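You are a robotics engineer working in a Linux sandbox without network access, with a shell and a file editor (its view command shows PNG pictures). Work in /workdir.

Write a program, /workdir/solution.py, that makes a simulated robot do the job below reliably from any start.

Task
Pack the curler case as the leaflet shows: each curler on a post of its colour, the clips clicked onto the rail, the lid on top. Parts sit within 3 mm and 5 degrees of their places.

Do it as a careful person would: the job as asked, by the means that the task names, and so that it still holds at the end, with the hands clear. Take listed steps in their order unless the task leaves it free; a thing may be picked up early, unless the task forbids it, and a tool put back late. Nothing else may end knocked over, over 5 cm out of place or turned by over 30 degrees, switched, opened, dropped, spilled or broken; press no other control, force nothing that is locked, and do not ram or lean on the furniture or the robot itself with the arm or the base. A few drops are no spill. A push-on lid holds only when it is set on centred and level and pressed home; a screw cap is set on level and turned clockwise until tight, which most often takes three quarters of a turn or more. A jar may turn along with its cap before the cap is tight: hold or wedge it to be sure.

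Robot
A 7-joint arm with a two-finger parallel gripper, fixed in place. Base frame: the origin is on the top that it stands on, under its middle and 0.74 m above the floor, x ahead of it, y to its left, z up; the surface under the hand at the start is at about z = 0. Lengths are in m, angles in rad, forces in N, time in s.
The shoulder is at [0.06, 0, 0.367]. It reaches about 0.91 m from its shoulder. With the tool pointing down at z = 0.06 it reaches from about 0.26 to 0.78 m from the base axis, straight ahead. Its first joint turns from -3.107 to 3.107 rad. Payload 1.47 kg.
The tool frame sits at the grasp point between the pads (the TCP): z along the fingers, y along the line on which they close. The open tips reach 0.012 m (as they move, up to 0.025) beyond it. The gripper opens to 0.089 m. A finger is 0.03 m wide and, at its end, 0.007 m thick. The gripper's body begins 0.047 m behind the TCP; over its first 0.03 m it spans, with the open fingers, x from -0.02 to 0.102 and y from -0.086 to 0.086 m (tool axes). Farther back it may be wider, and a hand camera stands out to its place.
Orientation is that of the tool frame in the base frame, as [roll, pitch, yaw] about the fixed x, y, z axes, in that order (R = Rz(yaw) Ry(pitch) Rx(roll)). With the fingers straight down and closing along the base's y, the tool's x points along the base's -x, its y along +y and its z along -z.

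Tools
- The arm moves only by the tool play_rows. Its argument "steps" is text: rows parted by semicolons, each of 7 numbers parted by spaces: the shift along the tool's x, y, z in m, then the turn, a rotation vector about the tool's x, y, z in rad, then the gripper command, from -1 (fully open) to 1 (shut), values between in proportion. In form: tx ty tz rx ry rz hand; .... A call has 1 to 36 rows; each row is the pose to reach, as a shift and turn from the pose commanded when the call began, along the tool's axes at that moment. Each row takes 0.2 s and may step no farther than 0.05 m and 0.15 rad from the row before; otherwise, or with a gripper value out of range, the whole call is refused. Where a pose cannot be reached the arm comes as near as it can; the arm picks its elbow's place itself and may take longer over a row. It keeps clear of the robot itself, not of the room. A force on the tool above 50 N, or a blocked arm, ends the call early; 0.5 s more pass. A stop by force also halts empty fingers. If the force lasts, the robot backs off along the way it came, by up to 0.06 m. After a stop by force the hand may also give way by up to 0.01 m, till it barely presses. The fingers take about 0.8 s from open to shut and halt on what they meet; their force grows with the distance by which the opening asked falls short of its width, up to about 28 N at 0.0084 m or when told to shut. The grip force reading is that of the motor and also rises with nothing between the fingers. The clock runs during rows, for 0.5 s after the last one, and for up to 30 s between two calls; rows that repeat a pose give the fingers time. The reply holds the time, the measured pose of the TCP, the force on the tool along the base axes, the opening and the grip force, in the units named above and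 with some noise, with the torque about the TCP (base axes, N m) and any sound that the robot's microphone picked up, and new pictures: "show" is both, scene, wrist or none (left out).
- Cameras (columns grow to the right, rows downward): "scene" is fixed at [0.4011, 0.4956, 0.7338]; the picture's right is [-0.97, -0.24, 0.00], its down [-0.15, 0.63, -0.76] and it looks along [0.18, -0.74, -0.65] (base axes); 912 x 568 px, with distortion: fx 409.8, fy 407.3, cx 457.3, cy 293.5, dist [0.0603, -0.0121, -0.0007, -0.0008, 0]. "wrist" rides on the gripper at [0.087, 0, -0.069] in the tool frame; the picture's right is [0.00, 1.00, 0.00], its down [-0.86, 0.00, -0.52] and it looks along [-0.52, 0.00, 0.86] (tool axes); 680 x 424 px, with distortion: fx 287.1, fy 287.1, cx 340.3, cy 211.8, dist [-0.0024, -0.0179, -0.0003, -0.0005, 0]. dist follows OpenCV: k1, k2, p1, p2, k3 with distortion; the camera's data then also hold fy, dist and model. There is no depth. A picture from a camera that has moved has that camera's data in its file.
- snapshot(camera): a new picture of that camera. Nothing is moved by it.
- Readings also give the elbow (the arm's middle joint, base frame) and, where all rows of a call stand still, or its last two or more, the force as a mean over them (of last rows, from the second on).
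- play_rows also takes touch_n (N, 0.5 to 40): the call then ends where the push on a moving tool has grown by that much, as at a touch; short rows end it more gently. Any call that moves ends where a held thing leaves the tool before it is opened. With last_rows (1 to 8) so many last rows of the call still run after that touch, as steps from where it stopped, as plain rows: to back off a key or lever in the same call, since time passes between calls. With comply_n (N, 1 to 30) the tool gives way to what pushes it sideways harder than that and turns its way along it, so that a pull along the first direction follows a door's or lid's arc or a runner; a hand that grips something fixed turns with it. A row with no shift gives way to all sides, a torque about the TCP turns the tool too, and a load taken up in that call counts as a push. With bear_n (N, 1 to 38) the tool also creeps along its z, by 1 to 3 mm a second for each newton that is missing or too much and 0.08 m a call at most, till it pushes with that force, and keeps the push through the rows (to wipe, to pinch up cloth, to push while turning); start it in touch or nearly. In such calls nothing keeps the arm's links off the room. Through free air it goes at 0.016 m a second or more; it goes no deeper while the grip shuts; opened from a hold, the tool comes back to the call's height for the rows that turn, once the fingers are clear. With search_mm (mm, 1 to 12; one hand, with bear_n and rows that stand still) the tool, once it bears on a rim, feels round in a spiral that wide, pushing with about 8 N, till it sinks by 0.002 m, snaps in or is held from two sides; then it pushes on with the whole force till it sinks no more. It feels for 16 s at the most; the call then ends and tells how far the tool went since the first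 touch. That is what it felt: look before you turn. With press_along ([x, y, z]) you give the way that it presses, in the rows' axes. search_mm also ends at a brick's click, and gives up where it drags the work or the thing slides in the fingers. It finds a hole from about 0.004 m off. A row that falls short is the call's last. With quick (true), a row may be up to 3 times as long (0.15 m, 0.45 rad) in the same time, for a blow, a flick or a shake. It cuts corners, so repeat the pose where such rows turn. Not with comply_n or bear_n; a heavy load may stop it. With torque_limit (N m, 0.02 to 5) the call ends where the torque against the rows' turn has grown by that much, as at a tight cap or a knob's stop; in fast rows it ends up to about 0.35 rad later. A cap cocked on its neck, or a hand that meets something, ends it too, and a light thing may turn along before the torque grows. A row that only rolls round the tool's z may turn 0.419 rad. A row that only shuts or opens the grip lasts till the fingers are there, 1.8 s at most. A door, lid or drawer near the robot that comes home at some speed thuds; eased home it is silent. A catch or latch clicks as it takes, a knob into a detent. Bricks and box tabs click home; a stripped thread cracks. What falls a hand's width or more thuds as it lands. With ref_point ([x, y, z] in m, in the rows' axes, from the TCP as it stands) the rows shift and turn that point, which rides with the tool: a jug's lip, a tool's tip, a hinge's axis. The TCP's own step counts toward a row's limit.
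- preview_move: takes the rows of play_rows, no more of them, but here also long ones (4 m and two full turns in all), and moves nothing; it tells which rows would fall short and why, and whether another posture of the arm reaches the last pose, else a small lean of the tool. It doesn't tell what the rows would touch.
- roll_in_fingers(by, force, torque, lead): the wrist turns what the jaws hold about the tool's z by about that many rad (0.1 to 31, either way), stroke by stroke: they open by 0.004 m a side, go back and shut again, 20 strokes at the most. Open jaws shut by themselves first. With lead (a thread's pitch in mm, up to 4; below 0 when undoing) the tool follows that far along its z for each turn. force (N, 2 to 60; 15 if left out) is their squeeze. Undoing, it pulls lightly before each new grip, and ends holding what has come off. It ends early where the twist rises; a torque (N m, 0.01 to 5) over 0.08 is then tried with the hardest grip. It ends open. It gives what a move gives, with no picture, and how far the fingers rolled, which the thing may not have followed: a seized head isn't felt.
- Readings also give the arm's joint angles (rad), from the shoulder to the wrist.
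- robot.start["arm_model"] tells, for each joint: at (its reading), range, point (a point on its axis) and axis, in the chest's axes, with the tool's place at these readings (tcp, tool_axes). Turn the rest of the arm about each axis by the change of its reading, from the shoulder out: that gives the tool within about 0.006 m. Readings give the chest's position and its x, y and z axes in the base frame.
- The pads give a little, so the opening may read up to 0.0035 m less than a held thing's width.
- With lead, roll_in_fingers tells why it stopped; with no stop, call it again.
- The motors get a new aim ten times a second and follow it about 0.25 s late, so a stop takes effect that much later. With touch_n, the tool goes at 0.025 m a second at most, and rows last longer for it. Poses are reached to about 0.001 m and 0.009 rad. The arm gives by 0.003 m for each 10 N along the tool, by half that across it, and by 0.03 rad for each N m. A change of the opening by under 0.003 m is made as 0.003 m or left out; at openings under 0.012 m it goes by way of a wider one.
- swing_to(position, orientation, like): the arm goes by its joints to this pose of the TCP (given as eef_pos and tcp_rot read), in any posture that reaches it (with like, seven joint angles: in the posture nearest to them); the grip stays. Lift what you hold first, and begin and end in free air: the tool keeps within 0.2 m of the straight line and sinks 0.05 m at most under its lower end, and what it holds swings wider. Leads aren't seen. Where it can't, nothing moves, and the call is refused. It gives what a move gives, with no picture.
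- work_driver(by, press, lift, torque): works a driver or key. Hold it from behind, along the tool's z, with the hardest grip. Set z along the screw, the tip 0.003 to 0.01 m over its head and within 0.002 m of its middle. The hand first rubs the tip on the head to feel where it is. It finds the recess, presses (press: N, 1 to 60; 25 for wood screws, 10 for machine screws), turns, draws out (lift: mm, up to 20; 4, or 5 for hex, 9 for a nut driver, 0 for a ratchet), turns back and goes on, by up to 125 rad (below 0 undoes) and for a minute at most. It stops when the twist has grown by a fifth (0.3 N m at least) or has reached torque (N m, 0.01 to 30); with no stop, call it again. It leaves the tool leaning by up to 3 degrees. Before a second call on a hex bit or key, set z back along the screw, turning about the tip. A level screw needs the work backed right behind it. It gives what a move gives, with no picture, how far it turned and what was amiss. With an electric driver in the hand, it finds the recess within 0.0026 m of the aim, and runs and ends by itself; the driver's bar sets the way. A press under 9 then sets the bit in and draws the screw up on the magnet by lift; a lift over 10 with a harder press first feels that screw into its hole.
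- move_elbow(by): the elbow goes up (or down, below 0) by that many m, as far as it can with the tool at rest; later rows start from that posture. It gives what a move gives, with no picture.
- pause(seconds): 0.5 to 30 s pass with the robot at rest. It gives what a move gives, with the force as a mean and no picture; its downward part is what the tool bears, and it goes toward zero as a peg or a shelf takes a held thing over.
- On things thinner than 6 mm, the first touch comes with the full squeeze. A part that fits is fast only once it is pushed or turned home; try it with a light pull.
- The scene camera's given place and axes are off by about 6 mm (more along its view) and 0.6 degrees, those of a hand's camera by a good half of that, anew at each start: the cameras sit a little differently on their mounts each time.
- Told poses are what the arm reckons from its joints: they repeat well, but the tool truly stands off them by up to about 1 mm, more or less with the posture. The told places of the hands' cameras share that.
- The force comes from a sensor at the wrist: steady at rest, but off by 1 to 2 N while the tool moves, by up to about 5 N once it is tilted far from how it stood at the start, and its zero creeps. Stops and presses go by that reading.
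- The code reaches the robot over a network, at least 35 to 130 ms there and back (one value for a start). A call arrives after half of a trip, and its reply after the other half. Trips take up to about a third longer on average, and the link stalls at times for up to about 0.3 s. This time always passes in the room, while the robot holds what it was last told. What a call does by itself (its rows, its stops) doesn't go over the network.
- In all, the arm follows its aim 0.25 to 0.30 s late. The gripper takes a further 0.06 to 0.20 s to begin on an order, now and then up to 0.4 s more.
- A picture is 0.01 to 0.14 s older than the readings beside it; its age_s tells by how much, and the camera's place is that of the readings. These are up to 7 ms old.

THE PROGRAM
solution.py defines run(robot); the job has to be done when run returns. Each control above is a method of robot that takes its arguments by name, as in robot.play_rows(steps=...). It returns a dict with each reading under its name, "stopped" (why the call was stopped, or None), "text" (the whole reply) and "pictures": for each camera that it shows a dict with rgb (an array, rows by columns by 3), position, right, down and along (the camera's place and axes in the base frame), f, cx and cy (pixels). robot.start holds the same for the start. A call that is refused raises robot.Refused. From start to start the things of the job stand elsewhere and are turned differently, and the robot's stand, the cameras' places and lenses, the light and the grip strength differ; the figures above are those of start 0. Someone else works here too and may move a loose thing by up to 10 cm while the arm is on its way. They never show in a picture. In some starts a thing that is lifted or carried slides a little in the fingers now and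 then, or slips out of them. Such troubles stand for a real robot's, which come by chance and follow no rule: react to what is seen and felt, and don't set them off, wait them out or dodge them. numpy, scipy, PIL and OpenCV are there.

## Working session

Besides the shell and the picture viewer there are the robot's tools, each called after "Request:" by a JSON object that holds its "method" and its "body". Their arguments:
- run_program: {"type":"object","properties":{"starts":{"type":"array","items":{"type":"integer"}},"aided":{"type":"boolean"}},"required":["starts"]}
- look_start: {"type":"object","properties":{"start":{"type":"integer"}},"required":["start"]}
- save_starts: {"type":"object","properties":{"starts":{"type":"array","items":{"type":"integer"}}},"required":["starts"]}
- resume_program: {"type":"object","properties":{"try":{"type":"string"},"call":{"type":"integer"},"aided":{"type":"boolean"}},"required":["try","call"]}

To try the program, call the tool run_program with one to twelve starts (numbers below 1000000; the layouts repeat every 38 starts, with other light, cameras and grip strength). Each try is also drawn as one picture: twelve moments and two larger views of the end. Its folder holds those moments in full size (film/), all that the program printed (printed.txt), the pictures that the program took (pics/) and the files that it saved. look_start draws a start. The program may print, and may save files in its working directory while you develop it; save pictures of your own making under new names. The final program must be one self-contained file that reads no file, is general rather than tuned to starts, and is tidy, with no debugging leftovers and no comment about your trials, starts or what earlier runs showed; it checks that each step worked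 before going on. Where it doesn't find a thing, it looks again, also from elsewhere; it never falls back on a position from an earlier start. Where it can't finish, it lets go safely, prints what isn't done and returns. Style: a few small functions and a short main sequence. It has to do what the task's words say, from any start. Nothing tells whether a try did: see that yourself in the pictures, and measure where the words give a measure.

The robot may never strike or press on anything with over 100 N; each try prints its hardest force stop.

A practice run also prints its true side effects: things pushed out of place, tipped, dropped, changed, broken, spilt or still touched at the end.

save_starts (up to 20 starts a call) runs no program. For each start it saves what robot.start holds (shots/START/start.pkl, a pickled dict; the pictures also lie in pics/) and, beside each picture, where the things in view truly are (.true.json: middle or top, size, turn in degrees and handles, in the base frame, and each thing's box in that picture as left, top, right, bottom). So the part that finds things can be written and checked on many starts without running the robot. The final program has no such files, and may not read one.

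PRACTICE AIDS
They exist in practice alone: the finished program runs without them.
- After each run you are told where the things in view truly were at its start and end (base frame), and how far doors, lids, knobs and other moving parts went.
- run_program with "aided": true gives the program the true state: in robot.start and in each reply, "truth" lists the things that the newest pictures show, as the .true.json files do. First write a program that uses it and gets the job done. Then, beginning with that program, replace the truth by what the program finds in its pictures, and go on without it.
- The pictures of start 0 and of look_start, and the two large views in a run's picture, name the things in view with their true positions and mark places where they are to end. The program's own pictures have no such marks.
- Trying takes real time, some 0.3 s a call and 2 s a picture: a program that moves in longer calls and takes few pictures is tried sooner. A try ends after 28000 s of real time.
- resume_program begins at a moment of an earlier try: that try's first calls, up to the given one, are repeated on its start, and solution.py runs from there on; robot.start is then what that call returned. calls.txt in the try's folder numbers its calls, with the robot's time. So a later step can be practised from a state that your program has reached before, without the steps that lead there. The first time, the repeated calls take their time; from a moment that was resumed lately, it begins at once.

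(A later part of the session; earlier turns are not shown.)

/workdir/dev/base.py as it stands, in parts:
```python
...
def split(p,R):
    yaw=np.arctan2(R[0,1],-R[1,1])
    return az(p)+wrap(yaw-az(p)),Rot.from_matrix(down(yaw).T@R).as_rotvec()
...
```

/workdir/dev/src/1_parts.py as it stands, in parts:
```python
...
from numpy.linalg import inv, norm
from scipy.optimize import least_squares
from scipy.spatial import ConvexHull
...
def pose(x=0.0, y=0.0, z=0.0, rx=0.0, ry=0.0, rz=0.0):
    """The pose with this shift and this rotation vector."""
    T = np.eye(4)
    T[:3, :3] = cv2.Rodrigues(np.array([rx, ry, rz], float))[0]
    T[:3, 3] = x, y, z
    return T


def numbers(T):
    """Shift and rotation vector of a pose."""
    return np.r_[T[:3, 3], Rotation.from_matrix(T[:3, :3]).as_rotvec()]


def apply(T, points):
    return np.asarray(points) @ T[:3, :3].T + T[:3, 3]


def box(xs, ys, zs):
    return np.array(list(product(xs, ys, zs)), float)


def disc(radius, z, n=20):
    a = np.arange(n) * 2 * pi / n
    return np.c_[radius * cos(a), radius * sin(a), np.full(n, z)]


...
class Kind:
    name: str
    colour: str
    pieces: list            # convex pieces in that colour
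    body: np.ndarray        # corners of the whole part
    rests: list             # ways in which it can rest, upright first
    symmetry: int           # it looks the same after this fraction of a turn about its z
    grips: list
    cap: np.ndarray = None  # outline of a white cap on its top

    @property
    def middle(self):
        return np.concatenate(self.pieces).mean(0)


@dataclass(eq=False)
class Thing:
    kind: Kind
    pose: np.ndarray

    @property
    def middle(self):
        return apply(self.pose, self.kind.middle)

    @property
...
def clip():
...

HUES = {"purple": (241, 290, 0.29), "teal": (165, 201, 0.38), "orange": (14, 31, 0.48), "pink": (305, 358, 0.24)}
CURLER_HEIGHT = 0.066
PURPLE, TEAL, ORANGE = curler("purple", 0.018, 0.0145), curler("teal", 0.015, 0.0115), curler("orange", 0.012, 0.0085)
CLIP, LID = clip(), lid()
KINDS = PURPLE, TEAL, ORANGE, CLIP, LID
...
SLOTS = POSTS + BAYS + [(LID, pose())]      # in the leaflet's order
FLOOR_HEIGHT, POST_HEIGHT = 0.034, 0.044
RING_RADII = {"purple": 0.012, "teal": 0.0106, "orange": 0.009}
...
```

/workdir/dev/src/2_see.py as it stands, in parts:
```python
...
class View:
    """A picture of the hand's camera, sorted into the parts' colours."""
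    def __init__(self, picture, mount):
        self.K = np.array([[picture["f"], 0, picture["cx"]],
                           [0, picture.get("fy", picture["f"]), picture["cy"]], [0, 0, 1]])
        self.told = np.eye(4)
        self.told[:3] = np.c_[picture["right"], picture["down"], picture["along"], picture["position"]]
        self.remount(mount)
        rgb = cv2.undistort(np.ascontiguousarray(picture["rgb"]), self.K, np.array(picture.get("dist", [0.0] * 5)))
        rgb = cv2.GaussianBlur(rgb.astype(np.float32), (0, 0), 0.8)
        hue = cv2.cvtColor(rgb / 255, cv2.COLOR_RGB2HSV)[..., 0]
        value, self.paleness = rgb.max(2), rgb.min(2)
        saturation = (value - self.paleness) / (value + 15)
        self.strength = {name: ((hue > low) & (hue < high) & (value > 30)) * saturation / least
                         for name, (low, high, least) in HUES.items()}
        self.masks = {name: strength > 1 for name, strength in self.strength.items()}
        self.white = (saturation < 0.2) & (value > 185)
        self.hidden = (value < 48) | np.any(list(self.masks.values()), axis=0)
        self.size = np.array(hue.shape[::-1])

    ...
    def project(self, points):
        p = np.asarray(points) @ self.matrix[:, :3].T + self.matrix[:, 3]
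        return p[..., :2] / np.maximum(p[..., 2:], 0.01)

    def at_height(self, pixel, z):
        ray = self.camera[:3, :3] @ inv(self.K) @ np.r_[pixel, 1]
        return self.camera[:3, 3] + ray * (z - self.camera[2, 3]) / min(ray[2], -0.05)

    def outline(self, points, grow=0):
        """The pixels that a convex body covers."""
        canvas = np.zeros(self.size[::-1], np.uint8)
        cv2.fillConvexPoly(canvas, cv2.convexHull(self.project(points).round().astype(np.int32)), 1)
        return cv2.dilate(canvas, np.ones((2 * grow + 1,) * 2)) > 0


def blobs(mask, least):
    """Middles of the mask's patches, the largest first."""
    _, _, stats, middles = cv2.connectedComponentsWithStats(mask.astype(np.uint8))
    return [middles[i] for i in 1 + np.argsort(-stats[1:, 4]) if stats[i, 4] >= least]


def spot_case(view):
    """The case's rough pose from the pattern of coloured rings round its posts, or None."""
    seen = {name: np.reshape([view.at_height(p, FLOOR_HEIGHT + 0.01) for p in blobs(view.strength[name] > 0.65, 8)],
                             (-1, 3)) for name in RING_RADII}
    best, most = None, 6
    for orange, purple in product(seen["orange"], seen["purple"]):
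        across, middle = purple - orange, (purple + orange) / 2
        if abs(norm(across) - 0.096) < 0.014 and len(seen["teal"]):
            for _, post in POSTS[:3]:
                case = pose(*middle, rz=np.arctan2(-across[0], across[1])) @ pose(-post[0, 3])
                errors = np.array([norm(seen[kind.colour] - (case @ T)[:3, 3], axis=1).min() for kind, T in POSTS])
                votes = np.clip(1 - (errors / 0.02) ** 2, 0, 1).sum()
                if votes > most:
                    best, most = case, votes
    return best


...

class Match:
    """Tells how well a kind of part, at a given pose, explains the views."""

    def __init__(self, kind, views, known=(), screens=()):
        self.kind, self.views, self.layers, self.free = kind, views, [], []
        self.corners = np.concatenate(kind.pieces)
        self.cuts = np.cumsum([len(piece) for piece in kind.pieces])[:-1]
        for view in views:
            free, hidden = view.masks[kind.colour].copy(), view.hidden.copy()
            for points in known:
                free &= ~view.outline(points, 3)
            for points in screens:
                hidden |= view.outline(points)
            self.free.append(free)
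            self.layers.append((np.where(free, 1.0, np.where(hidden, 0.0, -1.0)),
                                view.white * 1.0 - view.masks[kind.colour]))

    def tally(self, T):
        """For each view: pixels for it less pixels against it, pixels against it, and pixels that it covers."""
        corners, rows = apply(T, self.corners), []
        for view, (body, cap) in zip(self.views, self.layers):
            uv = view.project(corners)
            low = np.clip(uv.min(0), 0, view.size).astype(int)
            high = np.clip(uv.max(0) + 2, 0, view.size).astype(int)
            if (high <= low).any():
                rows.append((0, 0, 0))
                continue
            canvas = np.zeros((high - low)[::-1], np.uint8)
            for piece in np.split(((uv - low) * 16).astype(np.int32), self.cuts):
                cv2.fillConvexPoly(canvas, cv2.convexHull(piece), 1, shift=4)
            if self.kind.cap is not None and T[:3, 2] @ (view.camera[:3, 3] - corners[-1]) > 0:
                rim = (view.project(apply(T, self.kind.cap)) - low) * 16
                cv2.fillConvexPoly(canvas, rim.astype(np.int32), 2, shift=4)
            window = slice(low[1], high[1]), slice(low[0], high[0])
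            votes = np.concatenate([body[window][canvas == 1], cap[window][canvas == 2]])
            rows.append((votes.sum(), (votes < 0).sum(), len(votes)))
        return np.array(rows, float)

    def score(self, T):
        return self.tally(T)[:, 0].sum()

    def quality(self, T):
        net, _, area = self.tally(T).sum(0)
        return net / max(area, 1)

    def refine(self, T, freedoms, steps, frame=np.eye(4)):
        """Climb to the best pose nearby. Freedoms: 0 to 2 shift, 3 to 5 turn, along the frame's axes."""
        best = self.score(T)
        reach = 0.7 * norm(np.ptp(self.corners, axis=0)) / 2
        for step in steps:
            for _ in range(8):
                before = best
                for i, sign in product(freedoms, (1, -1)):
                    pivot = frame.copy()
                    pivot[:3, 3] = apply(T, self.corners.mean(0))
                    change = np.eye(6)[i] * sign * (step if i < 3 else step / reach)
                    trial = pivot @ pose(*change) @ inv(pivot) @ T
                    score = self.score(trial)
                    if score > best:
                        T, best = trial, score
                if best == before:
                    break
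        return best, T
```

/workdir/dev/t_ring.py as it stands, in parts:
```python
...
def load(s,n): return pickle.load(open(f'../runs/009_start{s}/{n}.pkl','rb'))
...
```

View /workdir/dev/m.png

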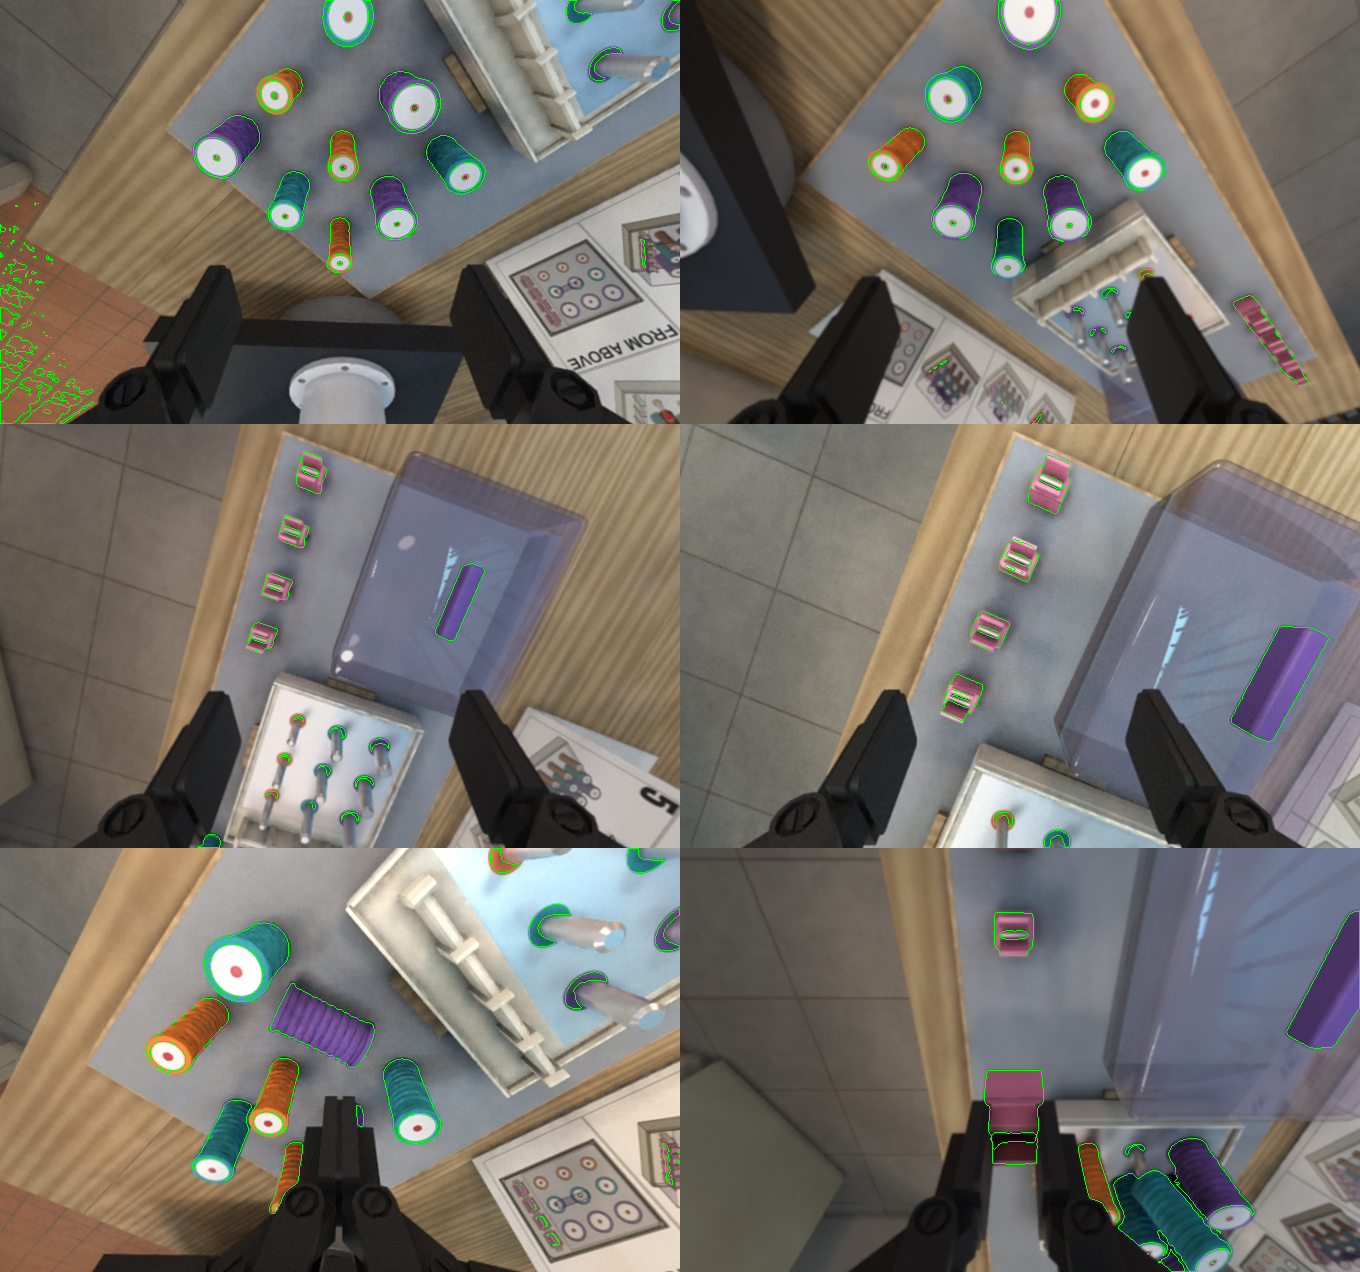

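```bash
cd /workdir/dev; cat > t_hue.py <<'E'
import pickle,glob,sys,time,json
exec(open('src/1_parts.py').read()+open('src/2_see.py').read())
# hue/sat stats of pixels well inside true curlers/clips, start wrist pictures
K={'purple':PURPLE,'teal':TEAL,'orange':ORANGE}
tr=json.load(open('../shots/0/pics/000_wrist.true.json'))
print(str(tr)[:900])
E
python t_hue.py; python - <<'E'
import pickle
d=pickle.load(open('/workdir/runs/009_start2/m0.pkl','rb'))
for t in d['truth']: print(t)
s=pickle.load(open('/workdir/shots/2/start.pkl','rb'))
print(s.keys()); print(s['arm_model'])
E
```

```text
{'time_s': 0.0, 'things': [{'name': 'large purple curler', 'centre': [0.339, 0.114, 0.045], 'size': [0.038, 0.036, 0.066], 'yaw': 135.0, 'tilt': 0, 'foot_top_z': [0.012, 0.078], 'box': [583, 108, 663, 159]}, {'name': 'large purple curler', 'centre': [0.384, -0.033, 0.045], 'size': [0.038, 0.036, 0.066], 'yaw': 135.0, 'tilt': 0, 'foot_top_z': [0.012, 0.078], 'box': [458, 144, 514, 195]}, {'name': 'large purple curler', 'centre': [0.285, -0.036, 0.045], 'size': [0.038, 0.036, 0.066], 'yaw': 135.0, 'tilt': 0, 'foot_top_z': [0.012, 0.078], 'box': [474, 55, 545, 103]}, {'name': 'medium teal curler', 'centre': [0.435, 0.018, 0.045], 'size': [0.032, 0.03, 0.066], 'yaw': 135.0, 'tilt': 0, 'foot_top_z': [0.012, 0.078], 'box': [489, 186, 540, 230]}, {'name': 'medium teal curler', 'centre': [0.288, 0.063, 0.045], 'size': [0.032, 0.03, 0.066], 'yaw': 135.0, 'tilt': 0, 'foot_top_z': [0.012, 0.078], '
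{'name': 'large purple curler', 'centre': [0.339, 0.114, 0.045], 'size': [0.038, 0.036, 0.066], 'yaw': 135.0, 'tilt': 0, 'foot_top_z': [0.012, 0.078]}
{'name': 'large purple curler', 'centre': [0.384, -0.033, 0.045], 'size': [0.038, 0.036, 0.066], 'yaw': 135.0, 'tilt': 0, 'foot_top_z': [0.012, 0.078]}
{'name': 'large purple curler', 'centre': [0.285, -0.036, 0.045], 'size': [0.038, 0.036, 0.066], 'yaw': 135.0, 'tilt': 0, 'foot_top_z': [0.012, 0.078]}
{'name': 'medium teal curler', 'centre': [0.435, 0.018, 0.045], 'size': [0.032, 0.03, 0.066], 'yaw': 135.0, 'tilt': 0, 'foot_top_z': [0.012, 0.078]}
{'name': 'medium teal curler', 'centre': [0.288, 0.063, 0.045], 'size': [0.032, 0.03, 0.066], 'yaw': 135.0, 'tilt': 0, 'foot_top_z': [0.012, 0.078]}
{'name': 'medium teal curler', 'centre': [0.333, -0.084, 0.045], 'size': [0.032, 0.03, 0.066], 'yaw': 135.0, 'tilt': 0, 'foot_top_z': [0.012, 0.078]}
{'name': 'small orange curler', 'centre': [0.387, 0.066, 0.045], 'size': [0.026, 0.025, 0.066], 'yaw': 135.0, 'tilt': 0, 'foot_top_z': [0.012, 0.078]}
{'name': 'small orange curler', 'centre': [0.336, 0.015, 0.045], 'size': [0.026, 0.025, 0.066], 'yaw': 135.0, 'tilt': 0, 'foot_top_z': [0.012, 0.078]}
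{'name': 'small orange curler', 'centre': [0.237, 0.012, 0.045], 'size': [0.026, 0.025, 0.066], 'yaw': 135.0, 'tilt': 0, 'foot_top_z': [0.012, 0.078]}
{'name': 'curler case lid', 'centre': [0.614, -0.373, 0.06], 'size': [0.202, 0.162, 0.095], 'yaw': 135.0, 'tilt': 0, 'foot_top_z': [0.012, 0.107]}
{'name': 'pink curler clip', 'centre': [0.778, -0.311, 0.031], 'size': [0.024, 0.026, 0.037], 'yaw': 135.0, 'tilt': 0, 'foot_top_z': [0.012, 0.049]}
{'name': 'pink curler clip', 'centre': [0.737, -0.27, 0.031], 'size': [0.024, 0.026, 0.037], 'yaw': 135.0, 'tilt': 0, 'foot_top_z': [0.012, 0.049]}
{'name': 'pink curler clip', 'centre': [0.696, -0.229, 0.031], 'size': [0.024, 0.026, 0.037], 'yaw': 135.0, 'tilt': 0, 'foot_top_z': [0.012, 0.049]}
{'name': 'pink curler clip', 'centre': [0.655, -0.188, 0.031], 'size': [0.024, 0.026, 0.037], 'yaw': 135.0, 'tilt': 0, 'foot_top_z': [0.012, 0.049]}
{'name': 'curler case', 'centre': [0.474, -0.17, 0.051], 'size': [0.212, 0.172, 0.078], 'yaw': 135.0, 'tilt': 0, 'foot_top_z': [0.012, 0.09]}
{'name': 'roller case work board', 'centre': [0.474, -0.17, 0.009], 'size': [0.7, 0.32, 0.018], 'yaw': 135.0, 'tilt': 0, 'foot_top_z': [0.0, 0.018]}
dict_keys(['stopped', 'text', 'time', 'eef_pos', 'tcp_rot', 'ft_force', 'moment', 'finger_gap', 'grasp_force', 'joint angles', 'elbow', 'chest position', 'chest axes', 'pictures', 'arm_model'])
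{'at': [0.74595, -0.20228, -0.11851, 2.20261, -0.02583, 1.1397, -2.50053], 'range': [[-3.05433, 3.05433], [-2.02458, 2.05949], [-3.05433, 3.05433], [-0.05236, 3.15905], [-3.05433, 3.05433], [-1.65806, 3.10669], [-3.05433, 3.05433]], 'point': [[0.06, 0.0, 0.0], [0.06, 0.0, 0.0], [0.0168, -0.04, 0.2871], [0.0585, -0.0099, 0.2975], [0.3351, 0.1939, 0.2249], [0.3351, 0.1939, 0.2249], [0.396, 0.2394, 0.1279]], 'axis': [[0.0, 0.0, 1.0], [-0.6787, 0.7344, 0.0], [-0.1475, -0.1364, 0.9796], [-0.5889, 0.8079, 0.0238], [0.7284, 0.5432, -0.4176], [-0.5977, 0.8017, 0.0002], [0.0001, 0.0004, -1.0]], 'slides': [False, False, False, False, False, False, False], 'tcp': [0.3961, 0.2394, -0.0219], 'tool_axes': [[-1.0, 0.0003, -0.0001], [0.0003, 1.0, 0.0004], [0.0001, 0.0004, -1.0]]}
```

```bash
cd /workdir/dev; python - <<'E'
s=open('src/2_see.py').read()
a=s.index('class Match')
s=s[:a]+'''class Match:
    """Tells how well a kind of part, at a given pose, explains the views."""

    def __init__(self, kind, views, known=(), screens=()):
        """known: convex bodies of the same colour that are accounted for; screens: those that may hide it."""
        self.kind, self.views, self.layers = kind, views, []
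        self.corners = np.concatenate(kind.pieces)
        self.cuts = np.cumsum([len(piece) for piece in kind.pieces])[:-1]
        for view in views:
            colour = view.masks[kind.colour]
            body = np.where(view.hidden | view.outline(screens), 0.0, -1.0)
            body[colour & ~view.outline(known, 3)] = 1
            self.layers.append((body, view.white * 1.0 - colour))

    def tally(self, T):
        """Over all views: pixels for it less pixels against it, pixels against it, and pixels that it covers."""
        corners, votes = apply(T, self.corners), [[]]
        for view, (body, cap) in zip(self.views, self.layers):
            uv = view.project(corners)
            low = np.clip(uv.min(0), 0, view.size).astype(int)
            high = np.clip(uv.max(0) + 2, 0, view.size).astype(int)
            if (high <= low).any():
                continue
            canvas = np.zeros((high - low)[::-1], np.uint8)
            for piece in np.split(((uv - low) * 16).astype(np.int32), self.cuts):
                cv2.fillConvexPoly(canvas, cv2.convexHull(piece), 1, shift=4)
            if self.kind.cap is not None and T[:3, 2] @ (view.camera[:3, 3] - corners[-1]) > 0:
                rim = (view.project(apply(T, self.kind.cap)) - low) * 16
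                cv2.fillConvexPoly(canvas, rim.astype(np.int32), 2, shift=4)
            window = slice(low[1], high[1]), slice(low[0], high[0])
            votes += [body[window][canvas == 1], cap[window][canvas == 2]]
        votes = np.concatenate(votes)
        return votes.sum(), (votes < 0).sum(), len(votes)

    def score(self, T):
        return self.tally(T)[0]

    def fits(self, T):
        net, against, area = self.tally(T)
        return net > max(0.3 * area, 2.5 * against, 150)

    def refine(self, T, freedoms, steps, frame=np.eye(4)):
        """Climb to the best pose nearby. Freedoms: 0 to 2 shift, 3 to 5 turn, along the frame's axes."""
        best = self.score(T)
        reach = 0.35 * norm(np.ptp(self.corners, axis=0))
        for step in steps:
            for _ in range(8):
                before = best
                for i, sign in product(freedoms, (1, -1)):
                    pivot = frame.copy()
                    pivot[:3, 3] = apply(T, self.kind.middle)
                    change = np.eye(6)[i] * sign * (step if i < 3 else step / reach)
                    trial = pivot @ pose(*change) @ inv(pivot) @ T
                    score = self.score(trial)
                    if score > best:
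                        T, best = trial, score
                if best == before:
                    break
        return T

    def explain(self, view, pixel, board_z):
        """The best pose of a part at this pixel: at rest on the board, unless another is clearly better."""
        def guess(rest, yaw, z):
            T = pose(rz=yaw) @ rest
            T[2, 3] = z - apply(T, self.kind.body)[:, 2].min()
            middle = apply(T, self.kind.middle)
            return pose(*(view.at_height(pixel, middle[2]) - middle)) @ T

        def best_of(guesses, freedoms):
            guesses = [self.refine(T, freedoms, (0.006, 0.003)) for T in sorted(guesses, key=self.score)[-3:]]
            return self.refine(max(guesses, key=self.score), freedoms, (0.0015, 0.0007))

        options, yaws = [], np.arange(12) * pi / 6
        for rest in self.kind.rests:
            resting = best_of([guess(rest, yaw, board_z) for yaw in yaws], (0, 1, 5))
            options.append((self.score(resting) * (1 if options else 1.05), resting))
            loose = best_of([guess(rest, yaw, board_z + z) for yaw in yaws for z in np.arange(-0.012, 0.1, 0.015)],
                            range(6))
            options.append((self.score(loose) * 0.88, loose))
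        return max(options, key=lambda option: option[0])[1]

    def thickest_patch(self):
        """Half the width, view and pixel of the thickest patch of colour that is not accounted for."""
        patches = []
        for view, (body, _) in zip(self.views, self.layers):
            _, size, _, pixel = cv2.minMaxLoc(cv2.distanceTransform(np.uint8(body > 0), cv2.DIST_L2, 3))
            patches.append((size, view, pixel))
        return max(patches, key=lambda patch: patch[0])

    def account_for(self, view, covered):
        body = self.layers[self.views.index(view)][0]
        body[covered & (body > 0)] = 0
'''
s=s.replace('''    def outline(self, points, grow=0):
        """The pixels that a convex body covers."""
        canvas = np.zeros(self.size[::-1], np.uint8)
        cv2.fillConvexPoly(canvas, cv2.convexHull(self.project(points).round().astype(np.int32)), 1)
''','''    def outline(self, bodies, grow=0):
        """The pixels that these convex bodies cover."""
        canvas = np.zeros(self.size[::-1], np.uint8)
        for body in bodies:
            cv2.fillConvexPoly(canvas, cv2.convexHull(self.project(body).round().astype(np.int32)), 1)
''')
open('src/2_see.py','w').write(s)
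E
cat > t_fit.py <<'E'
# fit quality/precision from the true pose, to verify shapes
import pickle,glob,sys,time
exec(open('src/1_parts.py').read()+open('src/2_see.py').read())
np.set_printoptions(suppress=True,linewidth=170)
M=pickle.load(open('mounts.pkl','rb'))
def load(s,n): return pickle.load(open(f'../runs/009_start{s}/{n}.pkl','rb'))
def kind(n): return PURPLE if 'purple' in n else TEAL if 'teal' in n else ORANGE if 'orange' in n else CLIP if 'clip' in n else LID if 'lid' in n else None
for s in M:
    m,c=M[s]; zb=c[2,3]-FLOOR_HEIGHT
    V=[View(load(s,f'm{i}')['pic'],m) for i in range(5)]
    tr=[(kind(t['name']),pose(*t['centre'][:2],zb,rz=radians(t['yaw']))) for t in load(s,'m0')['truth'] if kind(t['name'])]
    print(s)
    for k,T in tr:
        if k in (TEAL,): continue
        known=[apply(T2,np.concatenate(k2.pieces)) for k2,T2 in tr if k2.colour==k.colour and T2 is not T]
        mt=Match(k,V[:2] if k.cap is not None else V[2:],known)
        t0=time.time(); F=mt.refine(T,(0,1,2,5),(.002,.001,.0005,.00025)); n,a,ar=mt.tally(F)
        print('  ',k.name[:6],(numbers(inv(T)@F)*1000).round(1)[[0,1,2,5]],'q %.2f ag %.2f'%(n/ar,a/ar),ar,'%.2f'%(time.time()-t0))
    if s==6: break
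E
python t_fit.py
```

```text
2
   purple [ 0.   1.4  0.5 77.1] q 0.84 ag 0.07 5573 0.02
   purple [   0.     0.4    0.8 -111.4] q 0.85 ag 0.06 5215 0.01
   purple [0. 0. 1. 0.] q 0.83 ag 0.07 4657 0.01
   orange [  0.5   0.9   0.  -77. ] q 0.77 ag 0.09 3091 0.01
   orange [ -0.    0.7  -0.5 -57.7] q 0.76 ag 0.09 2622 0.01
   orange [  0.    0.    0.5 134.7] q 0.73 ag 0.11 2923 0.01
   lid [-0.4 -0.4  1.  22.4] q 0.93 ag 0.03 9629 0.01
   clip [ 0.  -0.4 -2.   0. ] q 0.56 ag 0.22 4092 0.01
   clip [  0.9   0.9  -0.3 -14. ] q 0.41 ag 0.29 2965 0.01
   clip [ 1.4  0.  -7.   0. ] q 0.52 ag 0.24 2532 0.02
   clip [ 0.2  1.2 -2.8 27.9] q 0.42 ag 0.29 2887 0.02
5
   purple [  0.    0.    1.8 -68.6] q 0.77 ag 0.10 5898 0.01
   purple [ 0.7  0.   0.3 68.6] q 0.78 ag 0.10 5514 0.01
   purple [ 1.2 -0.2 -1.  68.6] q 0.74 ag 0.12 4942 0.01
   orange [  0.9  -0.5   0.5 134.7] q 0.77 ag 0.09 3389 0.01
   orange [ 0.7 -0.7  0.3  9.6] q 0.72 ag 0.11 2843 0.01
   orange [ 1.6  0.2 -1.8 96.2] q 0.72 ag 0.12 3159 0.01
   lid [ 0.5  0.2 -1.8  0. ] q 0.93 ag 0.04 10137 0.01
   clip [  0.   -0.7  -3.  -41.9] q 0.68 ag 0.16 4447 0.02
   clip [  0.5  -0.5  -3.3 -27.9] q 0.61 ag 0.19 3137 0.01
   clip [ 1.4 -1.4 -3.   0. ] q 0.60 ag 0.20 2841 0.01
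   clip [  0.2  -0.5  -1.3 -14. ] q 0.52 ag 0.24 3181 0.01
6
   purple [-0.7  1.4  1.5  0. ] q 0.80 ag 0.09 5642 0.01
   purple [ -0.7  -0.    1.5 128.5] q 0.81 ag 0.08 5237 0.01
   purple [ -1.2   0.2  -0.5 171.4] q 0.81 ag 0.09 4589 0.02
   orange [  -0.2    0.5    1.  -221.4] q 0.79 ag 0.07 3123 0.01
   orange [-0.7  0.4  0.  57.7] q 0.77 ag 0.09 2640 0.01
   orange [-0.7  1.4 -1.3 38.5] q 0.74 ag 0.10 2875 0.01
   lid [-0.5 -0.2  0.   0. ] q 0.93 ag 0.03 9420 0.01
   clip [ -1.2  -0.2  -2.  -14. ] q 0.70 ag 0.15 4071 0.02
   clip [ -0.7   0.   -2.  -14. ] q 0.62 ag 0.19 2926 0.02
   clip [  0.   0.  -4. -14.] q 0.68 ag 0.16 2579 0.02
   clip [ 0.   0.7 -4.3 14. ] q 0.65 ag 0.18 2848 0.02
```

```bash
cd /workdir/dev; cat > t_clip.py <<'E'
import pickle,glob,sys,time
exec(open('src/1_parts.py').read()+open('src/2_see.py').read())
M=pickle.load(open('mounts.pkl','rb'))
def load(f): return pickle.load(open(f'../runs/{f}.pkl','rb'))
ims=[]
for f,j in (('009_start2/m4',0),('009_start2/m4',3),('009_start2/m3',2),('009_start2/c0',3),('009_start2/c0',2),('007_start2/cl0',3),('007_start2/cl1',2),('007_start2/cl3',0),('009_start6/m4',0),('009_start6/m4',2),('009_start6/c0',3),('009_start6/c1',3)):
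    s=int(f.split('start')[1].split('/')[0]); m,c=M[s]; d=load(f); v=View(d['pic'],m)
    T=pose(.778-.041*j,-.311+.041*j,c[2,3]-FLOOR_HEIGHT,rz=radians(135))
    T=Match(CLIP,[v]).refine(T,(0,1),(.001,.0005))
    im=cv2.undistort(np.ascontiguousarray(d['pic']["rgb"]), v.K, np.array(d['pic']['dist']))[...,::-1]
    u=v.project(apply(T,CLIP.middle)).astype(int); z=5; h=34
    A=np.array([[z,0,-(u[0]-h)*z],[0,z,-(u[1]-h)*z]],float)
    big=cv2.warpAffine(im,A,(2*h*z,2*h*z),flags=cv2.INTER_CUBIC)
    mk=cv2.warpAffine(v.masks['pink'].astype(np.float32),A,(2*h*z,2*h*z))>.5
    cv2.drawContours(big,cv2.findContours(mk.astype(np.uint8),cv2.RETR_LIST,cv2.CHAIN_APPROX_NONE)[0],-1,(0,255,0),1)
    for p in CLIP.pieces:
        q=(v.project(apply(T,p))-(u-h))*z
        cv2.polylines(big,[cv2.convexHull(q.astype(np.int32))],True,(0,255,255),1)
    ims.append(big)
cv2.imwrite('m.png',np.vstack([np.hstack(ims[i:i+4]) for i in range(0,12,4)]))
E
python t_clip.py
```

```text
(no output)
```

View /workdir/dev/m.png

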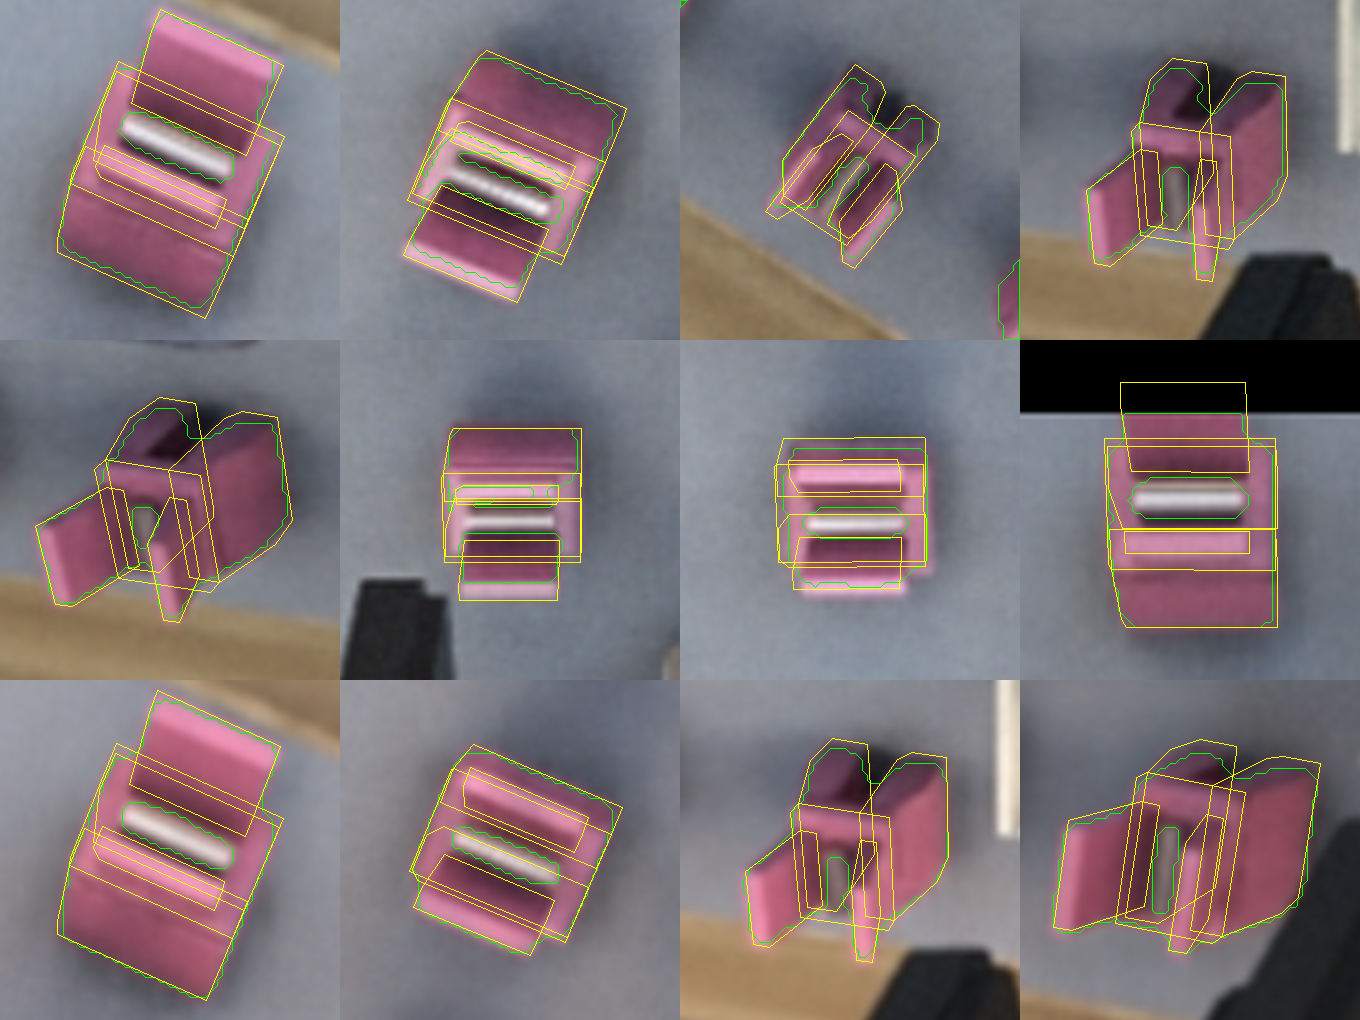

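```bash
cd /workdir/dev; python - <<'E'
s=open('src/1_parts.py').read()
s=s.replace('"pink": (305, 358, 0.24)','"pink": (295, 358, 0.17)')
s=s.replace("from scipy.optimize","from scipy.ndimage import binary_fill_holes\nfrom scipy.optimize")
s=s.replace('''    @property
    def upright(self):''','''    @property
    def body(self):
        return apply(self.pose, self.kind.body)

    @property
    def coloured(self):
        return apply(self.pose, np.concatenate(self.kind.pieces))

    def moved(self, change):
        return Thing(self.kind, change @ self.pose)

    @property
    def upright(self):''')
s=s.replace('''    cap: np.ndarray = None  # outline of a white cap on its top

    @property
    def middle(self):
        return np.concatenate(self.pieces).mean(0)
''','''    cap: np.ndarray = None  # outline of a white cap on its top
''')
s=s.replace('''        return apply(self.pose, self.kind.middle)
''','''        return self.coloured.mean(0)
''')
open('src/1_parts.py','w').write(s)
s=open('src/2_see.py').read()
s=s.replace('''        self.white =''','''        self.masks["pink"] = binary_fill_holes(self.masks["pink"])      # takes in the clips' steel pins
        self.white =''')
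s=s.replace('''    def at_height(self, pixel, z):
        ray = self.camera[:3, :3] @ inv(self.K) @ np.r_[pixel, 1]
        return self.camera[:3, 3] + ray * (z - self.camera[2, 3]) / min(ray[2], -0.05)
''','''    def at_height(self, pixels, z):
        rays = np.insert(np.array(pixels, float), 2, 1, axis=-1) @ (self.camera[:3, :3] @ inv(self.K)).T
        return self.camera[:3, 3] + rays * (z - self.camera[2, 3]) / np.minimum(rays[..., 2:], -0.05)
''')
s=s.replace('''    return [middles[i] for i in 1 + np.argsort(-stats[1:, 4]) if stats[i, 4] >= least]''','''    return middles[1:][stats[1:, 4] >= least]''').replace("Middles of the mask's patches, the largest first.","Middles of the mask's patches.")
s=s.replace('''    seen = {name: np.reshape([view.at_height(p, FLOOR_HEIGHT + 0.01) for p in blobs(view.strength[name] > 0.65, 8)],
                             (-1, 3)) for name in RING_RADII}
''','''    seen = {name: view.at_height(blobs(view.strength[name] > 0.65, 8), FLOOR_HEIGHT + BOARD_HEIGHT)
            for name in RING_RADII}
''')
a=s.index('class Match')
s=s[:a]+'''class Match:
    """Tells how well a thing of one colour explains the views."""

    def __init__(self, colour, views, known=(), screens=()):
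        """known: convex bodies of that colour which are accounted for; screens: bodies that may hide a thing."""
        self.votes, self.cap_votes = {}, {}
        for view in views:
            self.votes[view] = np.where(view.hidden | view.outline(screens), 0.0, -1.0)
            self.votes[view][view.masks[colour] & ~view.outline(known, 3)] = 1
            self.cap_votes[view] = view.white * 1.0 - view.masks[colour]

    def tally(self, thing):
        """Pixels for it less pixels against it, pixels against it, and all pixels that it covers."""
        kind, corners, votes = thing.kind, thing.coloured, [[]]
        for view in self.votes:
            uv = view.project(corners)
            low = np.clip(uv.min(0), 0, view.size).astype(int)
            high = np.clip(uv.max(0) + 2, 0, view.size).astype(int)
            if (high <= low).any():
                continue
            canvas = np.zeros((high - low)[::-1], np.uint8)
            for piece in np.split(np.int32((uv - low) * 16), np.cumsum([len(p) for p in kind.pieces])[:-1]):
                cv2.fillConvexPoly(canvas, cv2.convexHull(piece), 1, shift=4)
            if kind.cap is not None and thing.pose[:3, 2] @ (view.camera[:3, 3] - corners[-1]) > 0:
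                cv2.fillConvexPoly(canvas, np.int32((view.project(apply(thing.pose, kind.cap)) - low) * 16), 2, shift=4)
            window = slice(low[1], high[1]), slice(low[0], high[0])
            votes += [self.votes[view][window][canvas == 1], self.cap_votes[view][window][canvas == 2]]
        votes = np.concatenate(votes)
        return votes.sum(), (votes < 0).sum(), len(votes)

    def score(self, thing):
        return self.tally(thing)[0]

    def fits(self, thing):
        net, against, area = self.tally(thing)
        return net > max(0.3 * area, 2.5 * against, 150)

    def refine(self, thing, freedoms, steps, frame=np.eye(4)):
        """Climb to the best pose nearby. Freedoms: 0 to 2 shift, 3 to 5 turn, along the frame's axes."""
        best, lever = self.score(thing), 0.35 * norm(np.ptp(thing.coloured, axis=0))
        for step in steps:
            for _ in range(8):
                before = best
                for i, sign in product(freedoms, (1, -1)):
                    pivot = pose(*(thing.middle - frame[:3, 3])) @ frame
                    change = pose(*np.eye(6)[i] * sign * (step if i < 3 else step / lever))
                    trial = thing.moved(pivot @ change @ inv(pivot))
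                    score = self.score(trial)
                    if score > best:
                        thing, best = trial, score
                if best == before:
                    break
        return thing

    def explain(self, kinds, view, pixel, board_z):
        """The likeliest thing at this pixel: one that rests on the board, unless another is clearly better."""
        def best(kind, rest, heights, freedoms):
            guesses = []
            for yaw, height in product(np.arange(12) * pi / 6, heights):
                thing = laid(kind, pose(rz=yaw) @ rest, board_z + height)
                guesses.append(thing.moved(pose(*(view.at_height(pixel, thing.middle[2]) - thing.middle))))
            guesses = [self.refine(g, freedoms, (0.006, 0.003)) for g in sorted(guesses, key=self.score)[-3:]]
            return self.refine(max(guesses, key=self.score), freedoms, (0.0015, 0.0007))

        options = []
        for kind in kinds:
            for rest in kind.rests:
                resting = best(kind, rest, [0], (0, 1, 5))
                propped = best(kind, rest, np.arange(-BOARD_HEIGHT, 0.1, 0.015), range(6))
                options += [(self.score(resting) * (1.05 if resting.upright else 1), resting),
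                            (self.score(propped) * 0.88, propped)]
        return max(options, key=lambda option: option[0])[1]

    def thickest_patch(self, case):
        """Half the width, the view and the pixel of the thickest patch near the board that is not accounted for."""
        patches = [(0, None, None)]
        for view, votes in self.votes.items():
            pixels = np.argwhere(votes > 0)[:, ::-1]
            points = view.at_height(pixels, case[2, 3])
            depth = apply(inv(view.camera), points)[:, 2]
            size = cv2.distanceTransform(np.uint8(votes > 0), cv2.DIST_L2, 3)[votes > 0]
            size *= near_board(case, points, 0.07) & (size * depth / view.K[0, 0] > 0.004)
            if size.any():
                patches.append((size.max(), view, pixels[size.argmax()]))
        return max(patches, key=lambda patch: patch[0])

    def account_for(self, view, covered):
        self.votes[view][covered & (self.votes[view] > 0)] = 0


class Scene:
    """What is known of the table: the case, the parts packed in it and the loose ones."""

    def __init__(self, case):
        self.case, self.packed, self.loose = case, [], []
        self.board_z = case[2, 3] - FLOOR_HEIGHT

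    def missing(self, kind):
        return sum(k is kind for k, _ in SLOTS) - sum(thing.kind is kind for thing in self.packed + self.loose)

    def match(self, colour, views, but=None):
        others = [thing for thing in self.packed + self.loose if thing is not but]
        known = [thing.coloured for thing in others if thing.kind.colour == colour]
        known += [apply(self.case @ T, disc(RING_RADII[colour], 0)) for kind, T in POSTS if kind.colour == colour]
        screens = [apply(self.case, body) for body in CASE_BODIES] + [t.body for t in others if t.kind is LID]
        return Match(colour, views, known, screens)

    def scan(self, views):
        """Add the parts that these views show to the loose ones."""
        for colour in HUES:
            match = self.match(colour, views)
            for _ in range(10):
                kinds = [kind for kind in KINDS if kind.colour == colour and self.missing(kind) > 0]
                size, view, pixel = match.thickest_patch(self.case)
                if not (kinds and size):
                    break
                thing = match.explain(kinds, view, pixel, self.board_z)
                if match.fits(thing) and near_board(self.case, thing.middle, 0.06):
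                    self.loose.append(thing)
                    for each in views:
                        match.account_for(each, each.outline([thing.coloured], 3))
                match.account_for(view, np.hypot(*(np.indices(view.size[::-1]).T - pixel[::-1]).T) < 2 * size)
'''
open('src/2_see.py','w').write(s)
s=open('src/1_parts.py').read()
a=s.index('FLOOR_HEIGHT, POST_HEIGHT')
s=s[:a]+'''FLOOR_HEIGHT, BOARD_HEIGHT, POST_HEIGHT = 0.034, 0.012, 0.044
RING_RADII = {"purple": 0.012, "teal": 0.0106, "orange": 0.009}
BOARD_HALF = np.array([0.35, 0.16])
CASE_BODIES = [box((-0.106, 0.106), (-0.086, 0.086), (-FLOOR_HEIGHT, 0.009)),
               box((0.069, 0.083), (-0.071, 0.071), (0, 0.030))]
CASE_BODIES += [apply(T, np.r_[disc(radius, 0, 8), disc(radius, POST_HEIGHT, 8)])
                for kind, T in POSTS for radius in [RING_RADII[kind.colour] - 0.003]]


def near_board(case, points, margin):
    return (abs(apply(inv(case), points)[..., :2]) < BOARD_HALF + margin).all(-1)


def laid(kind, T, z):
    """A part at pose T, raised or lowered till it rests on this height."""
    return Thing(kind, pose(z=z - apply(T, kind.body)[:, 2].min()) @ T)
'''
open('src/1_parts.py','w').write(s)
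E
cat > lib.py <<'E'
import pickle,glob,sys,time,os
H=os.path.dirname(os.path.abspath(__file__))
exec(''.join(open(f).read() for f in sorted(glob.glob(H+'/src/[0-9]_*.py'))))
np.set_printoptions(suppress=True,linewidth=170)
def load(f): return pickle.load(open(f'{H}/../runs/{f}.pkl','rb'))
def kind(n): return PURPLE if 'purple' in n else TEAL if 'teal' in n else ORANGE if 'orange' in n else CLIP if 'clip' in n else LID if 'lid' in n else None
def desc(t):
    T=t.pose; c=(t.body.min(0)+t.body.max(0))/2
    return '%-6s %s tilt %3.0f yaw %4.0f low %.4f'%(t.kind.name[:6],(c*1000).round(1),np.degrees(np.arccos(np.clip(T[2,2],-1,1))),np.degrees(np.arctan2(T[1,0],T[0,0]) if abs(T[2,2])>.9 else np.arctan2(T[1,2],T[0,2])),t.body[:,2].min())
def draw(v,pic,things):
    im=cv2.undistort(np.ascontiguousarray(pic["rgb"]), v.K, np.array(pic['dist']))[...,::-1].copy()
    for t in things:
        for p in t.kind.pieces+([t.kind.cap] if t.kind.cap is not None else []):
            cv2.polylines(im,[cv2.convexHull(np.int32(v.project(apply(t.pose,p))*16))],True,(0,255,255),1,cv2.LINE_AA,4)
    return im
def mont(ims,n):
    ims=list(ims)
    while len(ims)%n: ims.append(ims[0]*0)
    cv2.imwrite(H+'/m.png',np.vstack([np.hstack(ims[i:i+n]) for i in range(0,len(ims),n)]))
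E
cat > t_scan.py <<'E'
from lib import *
M=pickle.load(open('mounts.pkl','rb'))
for s in M:
    m,c=M[s]
    V=[View(load(f'009_start{s}/m{i}')['pic'],m) for i in range(4)]
    tr=[t for t in load(f'009_start{s}/m0')['truth'] if kind(t['name'])]
    sc=Scene(c); t0=time.time(); sc.scan(V); print(s,len(sc.loose),'%.1fs'%(time.time()-t0))
    out=[]
    for t in sc.loose:
        e=min(norm(np.array(x['centre'][:2])-t.pose[:2,3]) for x in tr if kind(x['name']) is t.kind)
        n,a,ar=sc.match(t.kind.colour,V,t).tally(t)
        out.append('%s %.1f q%.2f/%.2f'%(t.kind.name[:2],e*1000,n/ar,a/ar)+('' if t.pose[2,2]>.9999 and abs(t.pose[2,3]-sc.board_z)<1e-4 else ' !!'+desc(t)))
    print('  ','; '.join(out))
E
python t_scan.py
```

```text
2 13 7.1s
   pu 0.8 q0.61/0.14; pu 0.8 q0.80/0.07; pu 1.4 q0.69/0.06; li 0.6 q0.90/0.04; te 1.2 q0.78/0.07; te 1.1 q0.65/0.05; te 1.4 q0.66/0.13; or 0.4 q0.52/0.17; or 0.8 q0.59/0.07; cl 0.5 q0.63/0.12; cl 0.8 q0.52/0.10; cl 0.9 q0.65/0.10; cl 0.6 q0.50/0.10
5 13 7.0s
   pu 0.3 q0.64/0.11; pu 0.9 q0.52/0.19; pu 0.7 q0.74/0.09; li 1.5 q0.94/0.03; te 1.0 q0.70/0.10; te 1.0 q0.57/0.09; te 1.2 q0.55/0.19; or 1.0 q0.49/0.19; or 0.9 q0.59/0.07; cl 0.8 q0.68/0.10; cl 0.8 q0.60/0.06; cl 1.1 q0.71/0.08; cl 1.2 q0.55/0.06
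6 13 7.0s
   pu 1.9 q0.55/0.18; pu 1.6 q0.75/0.09; pu 1.4 q0.68/0.07; li 0.6 q0.91/0.03; te 1.5 q0.70/0.11; te 0.8 q0.59/0.08; te 1.0 q0.56/0.18; or 1.0 q0.52/0.18; or 0.8 q0.60/0.06; cl 1.6 q0.69/0.09; cl 0.8 q0.60/0.06; cl 0.3 q0.57/0.06; cl 0.6 q0.74/0.06
9 14 5.8s
   pu 0.9 q0.59/0.16; pu 0.7 q0.79/0.08; pu 0.3 q0.65/0.10; li 1.3 q0.91/0.03; te 0.8 q0.78/0.08; te 1.0 q0.63/0.06; te 1.4 q0.61/0.16; or 1.1 q0.50/0.19; or 1.1 q0.54/0.17; or 0.9 q0.57/0.09; cl 1.8 q0.66/0.10; cl 1.3 q0.56/0.08; cl 1.3 q0.73/0.07; cl 1.5 q0.55/0.07
12 14 6.1s
   pu 1.1 q0.54/0.18; pu 1.4 q0.75/0.09; pu 1.3 q0.60/0.09; li 1.1 q0.90/0.04; te 1.6 q0.73/0.10; te 1.4 q0.57/0.09; te 1.6 q0.56/0.18; or 1.9 q0.51/0.18; or 1.1 q0.55/0.16; or 1.1 q0.62/0.05; cl 0.1 q0.67/0.10; cl 0.5 q0.59/0.06; cl 1.0 q0.77/0.04; cl 1.0 q0.57/0.06
37 13 7.1s
   pu 0.7 q0.67/0.09; pu 0.6 q0.58/0.15; pu 0.2 q0.78/0.08; li 2.0 q0.89/0.04; te 0.5 q0.78/0.07; te 0.3 q0.63/0.06; te 0.4 q0.62/0.15; or 0.6 q0.50/0.18; or 0.3 q0.59/0.07; cl 1.6 q0.66/0.10; cl 1.1 q0.54/0.09; cl 0.6 q0.65/0.11; cl 1.0 q0.51/0.09
```

```bash
cd /workdir/dev; cat > t_scan2.py <<'E'
from lib import *
M=pickle.load(open('mounts.pkl','rb'))
ims=[]
for s in (5,):
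    m,c=M[s]
    P=[load(f'009_start{s}/m{i}')['pic'] for i in range(4)]
    V=[View(p,m) for p in P]
    sc=Scene(c); sc.scan(V)
    for v,p in zip(V,P):
        im=draw(v,p,sc.loose)
        im[v.white]=im[v.white]*[1,.7,.7]; dark=v.hidden&~np.any(list(v.masks.values()),0); im[dark]=(0,60,0)
        ims.append(im)
mont(ims,2)
E
python t_scan2.py
```

```text
(no output)
```

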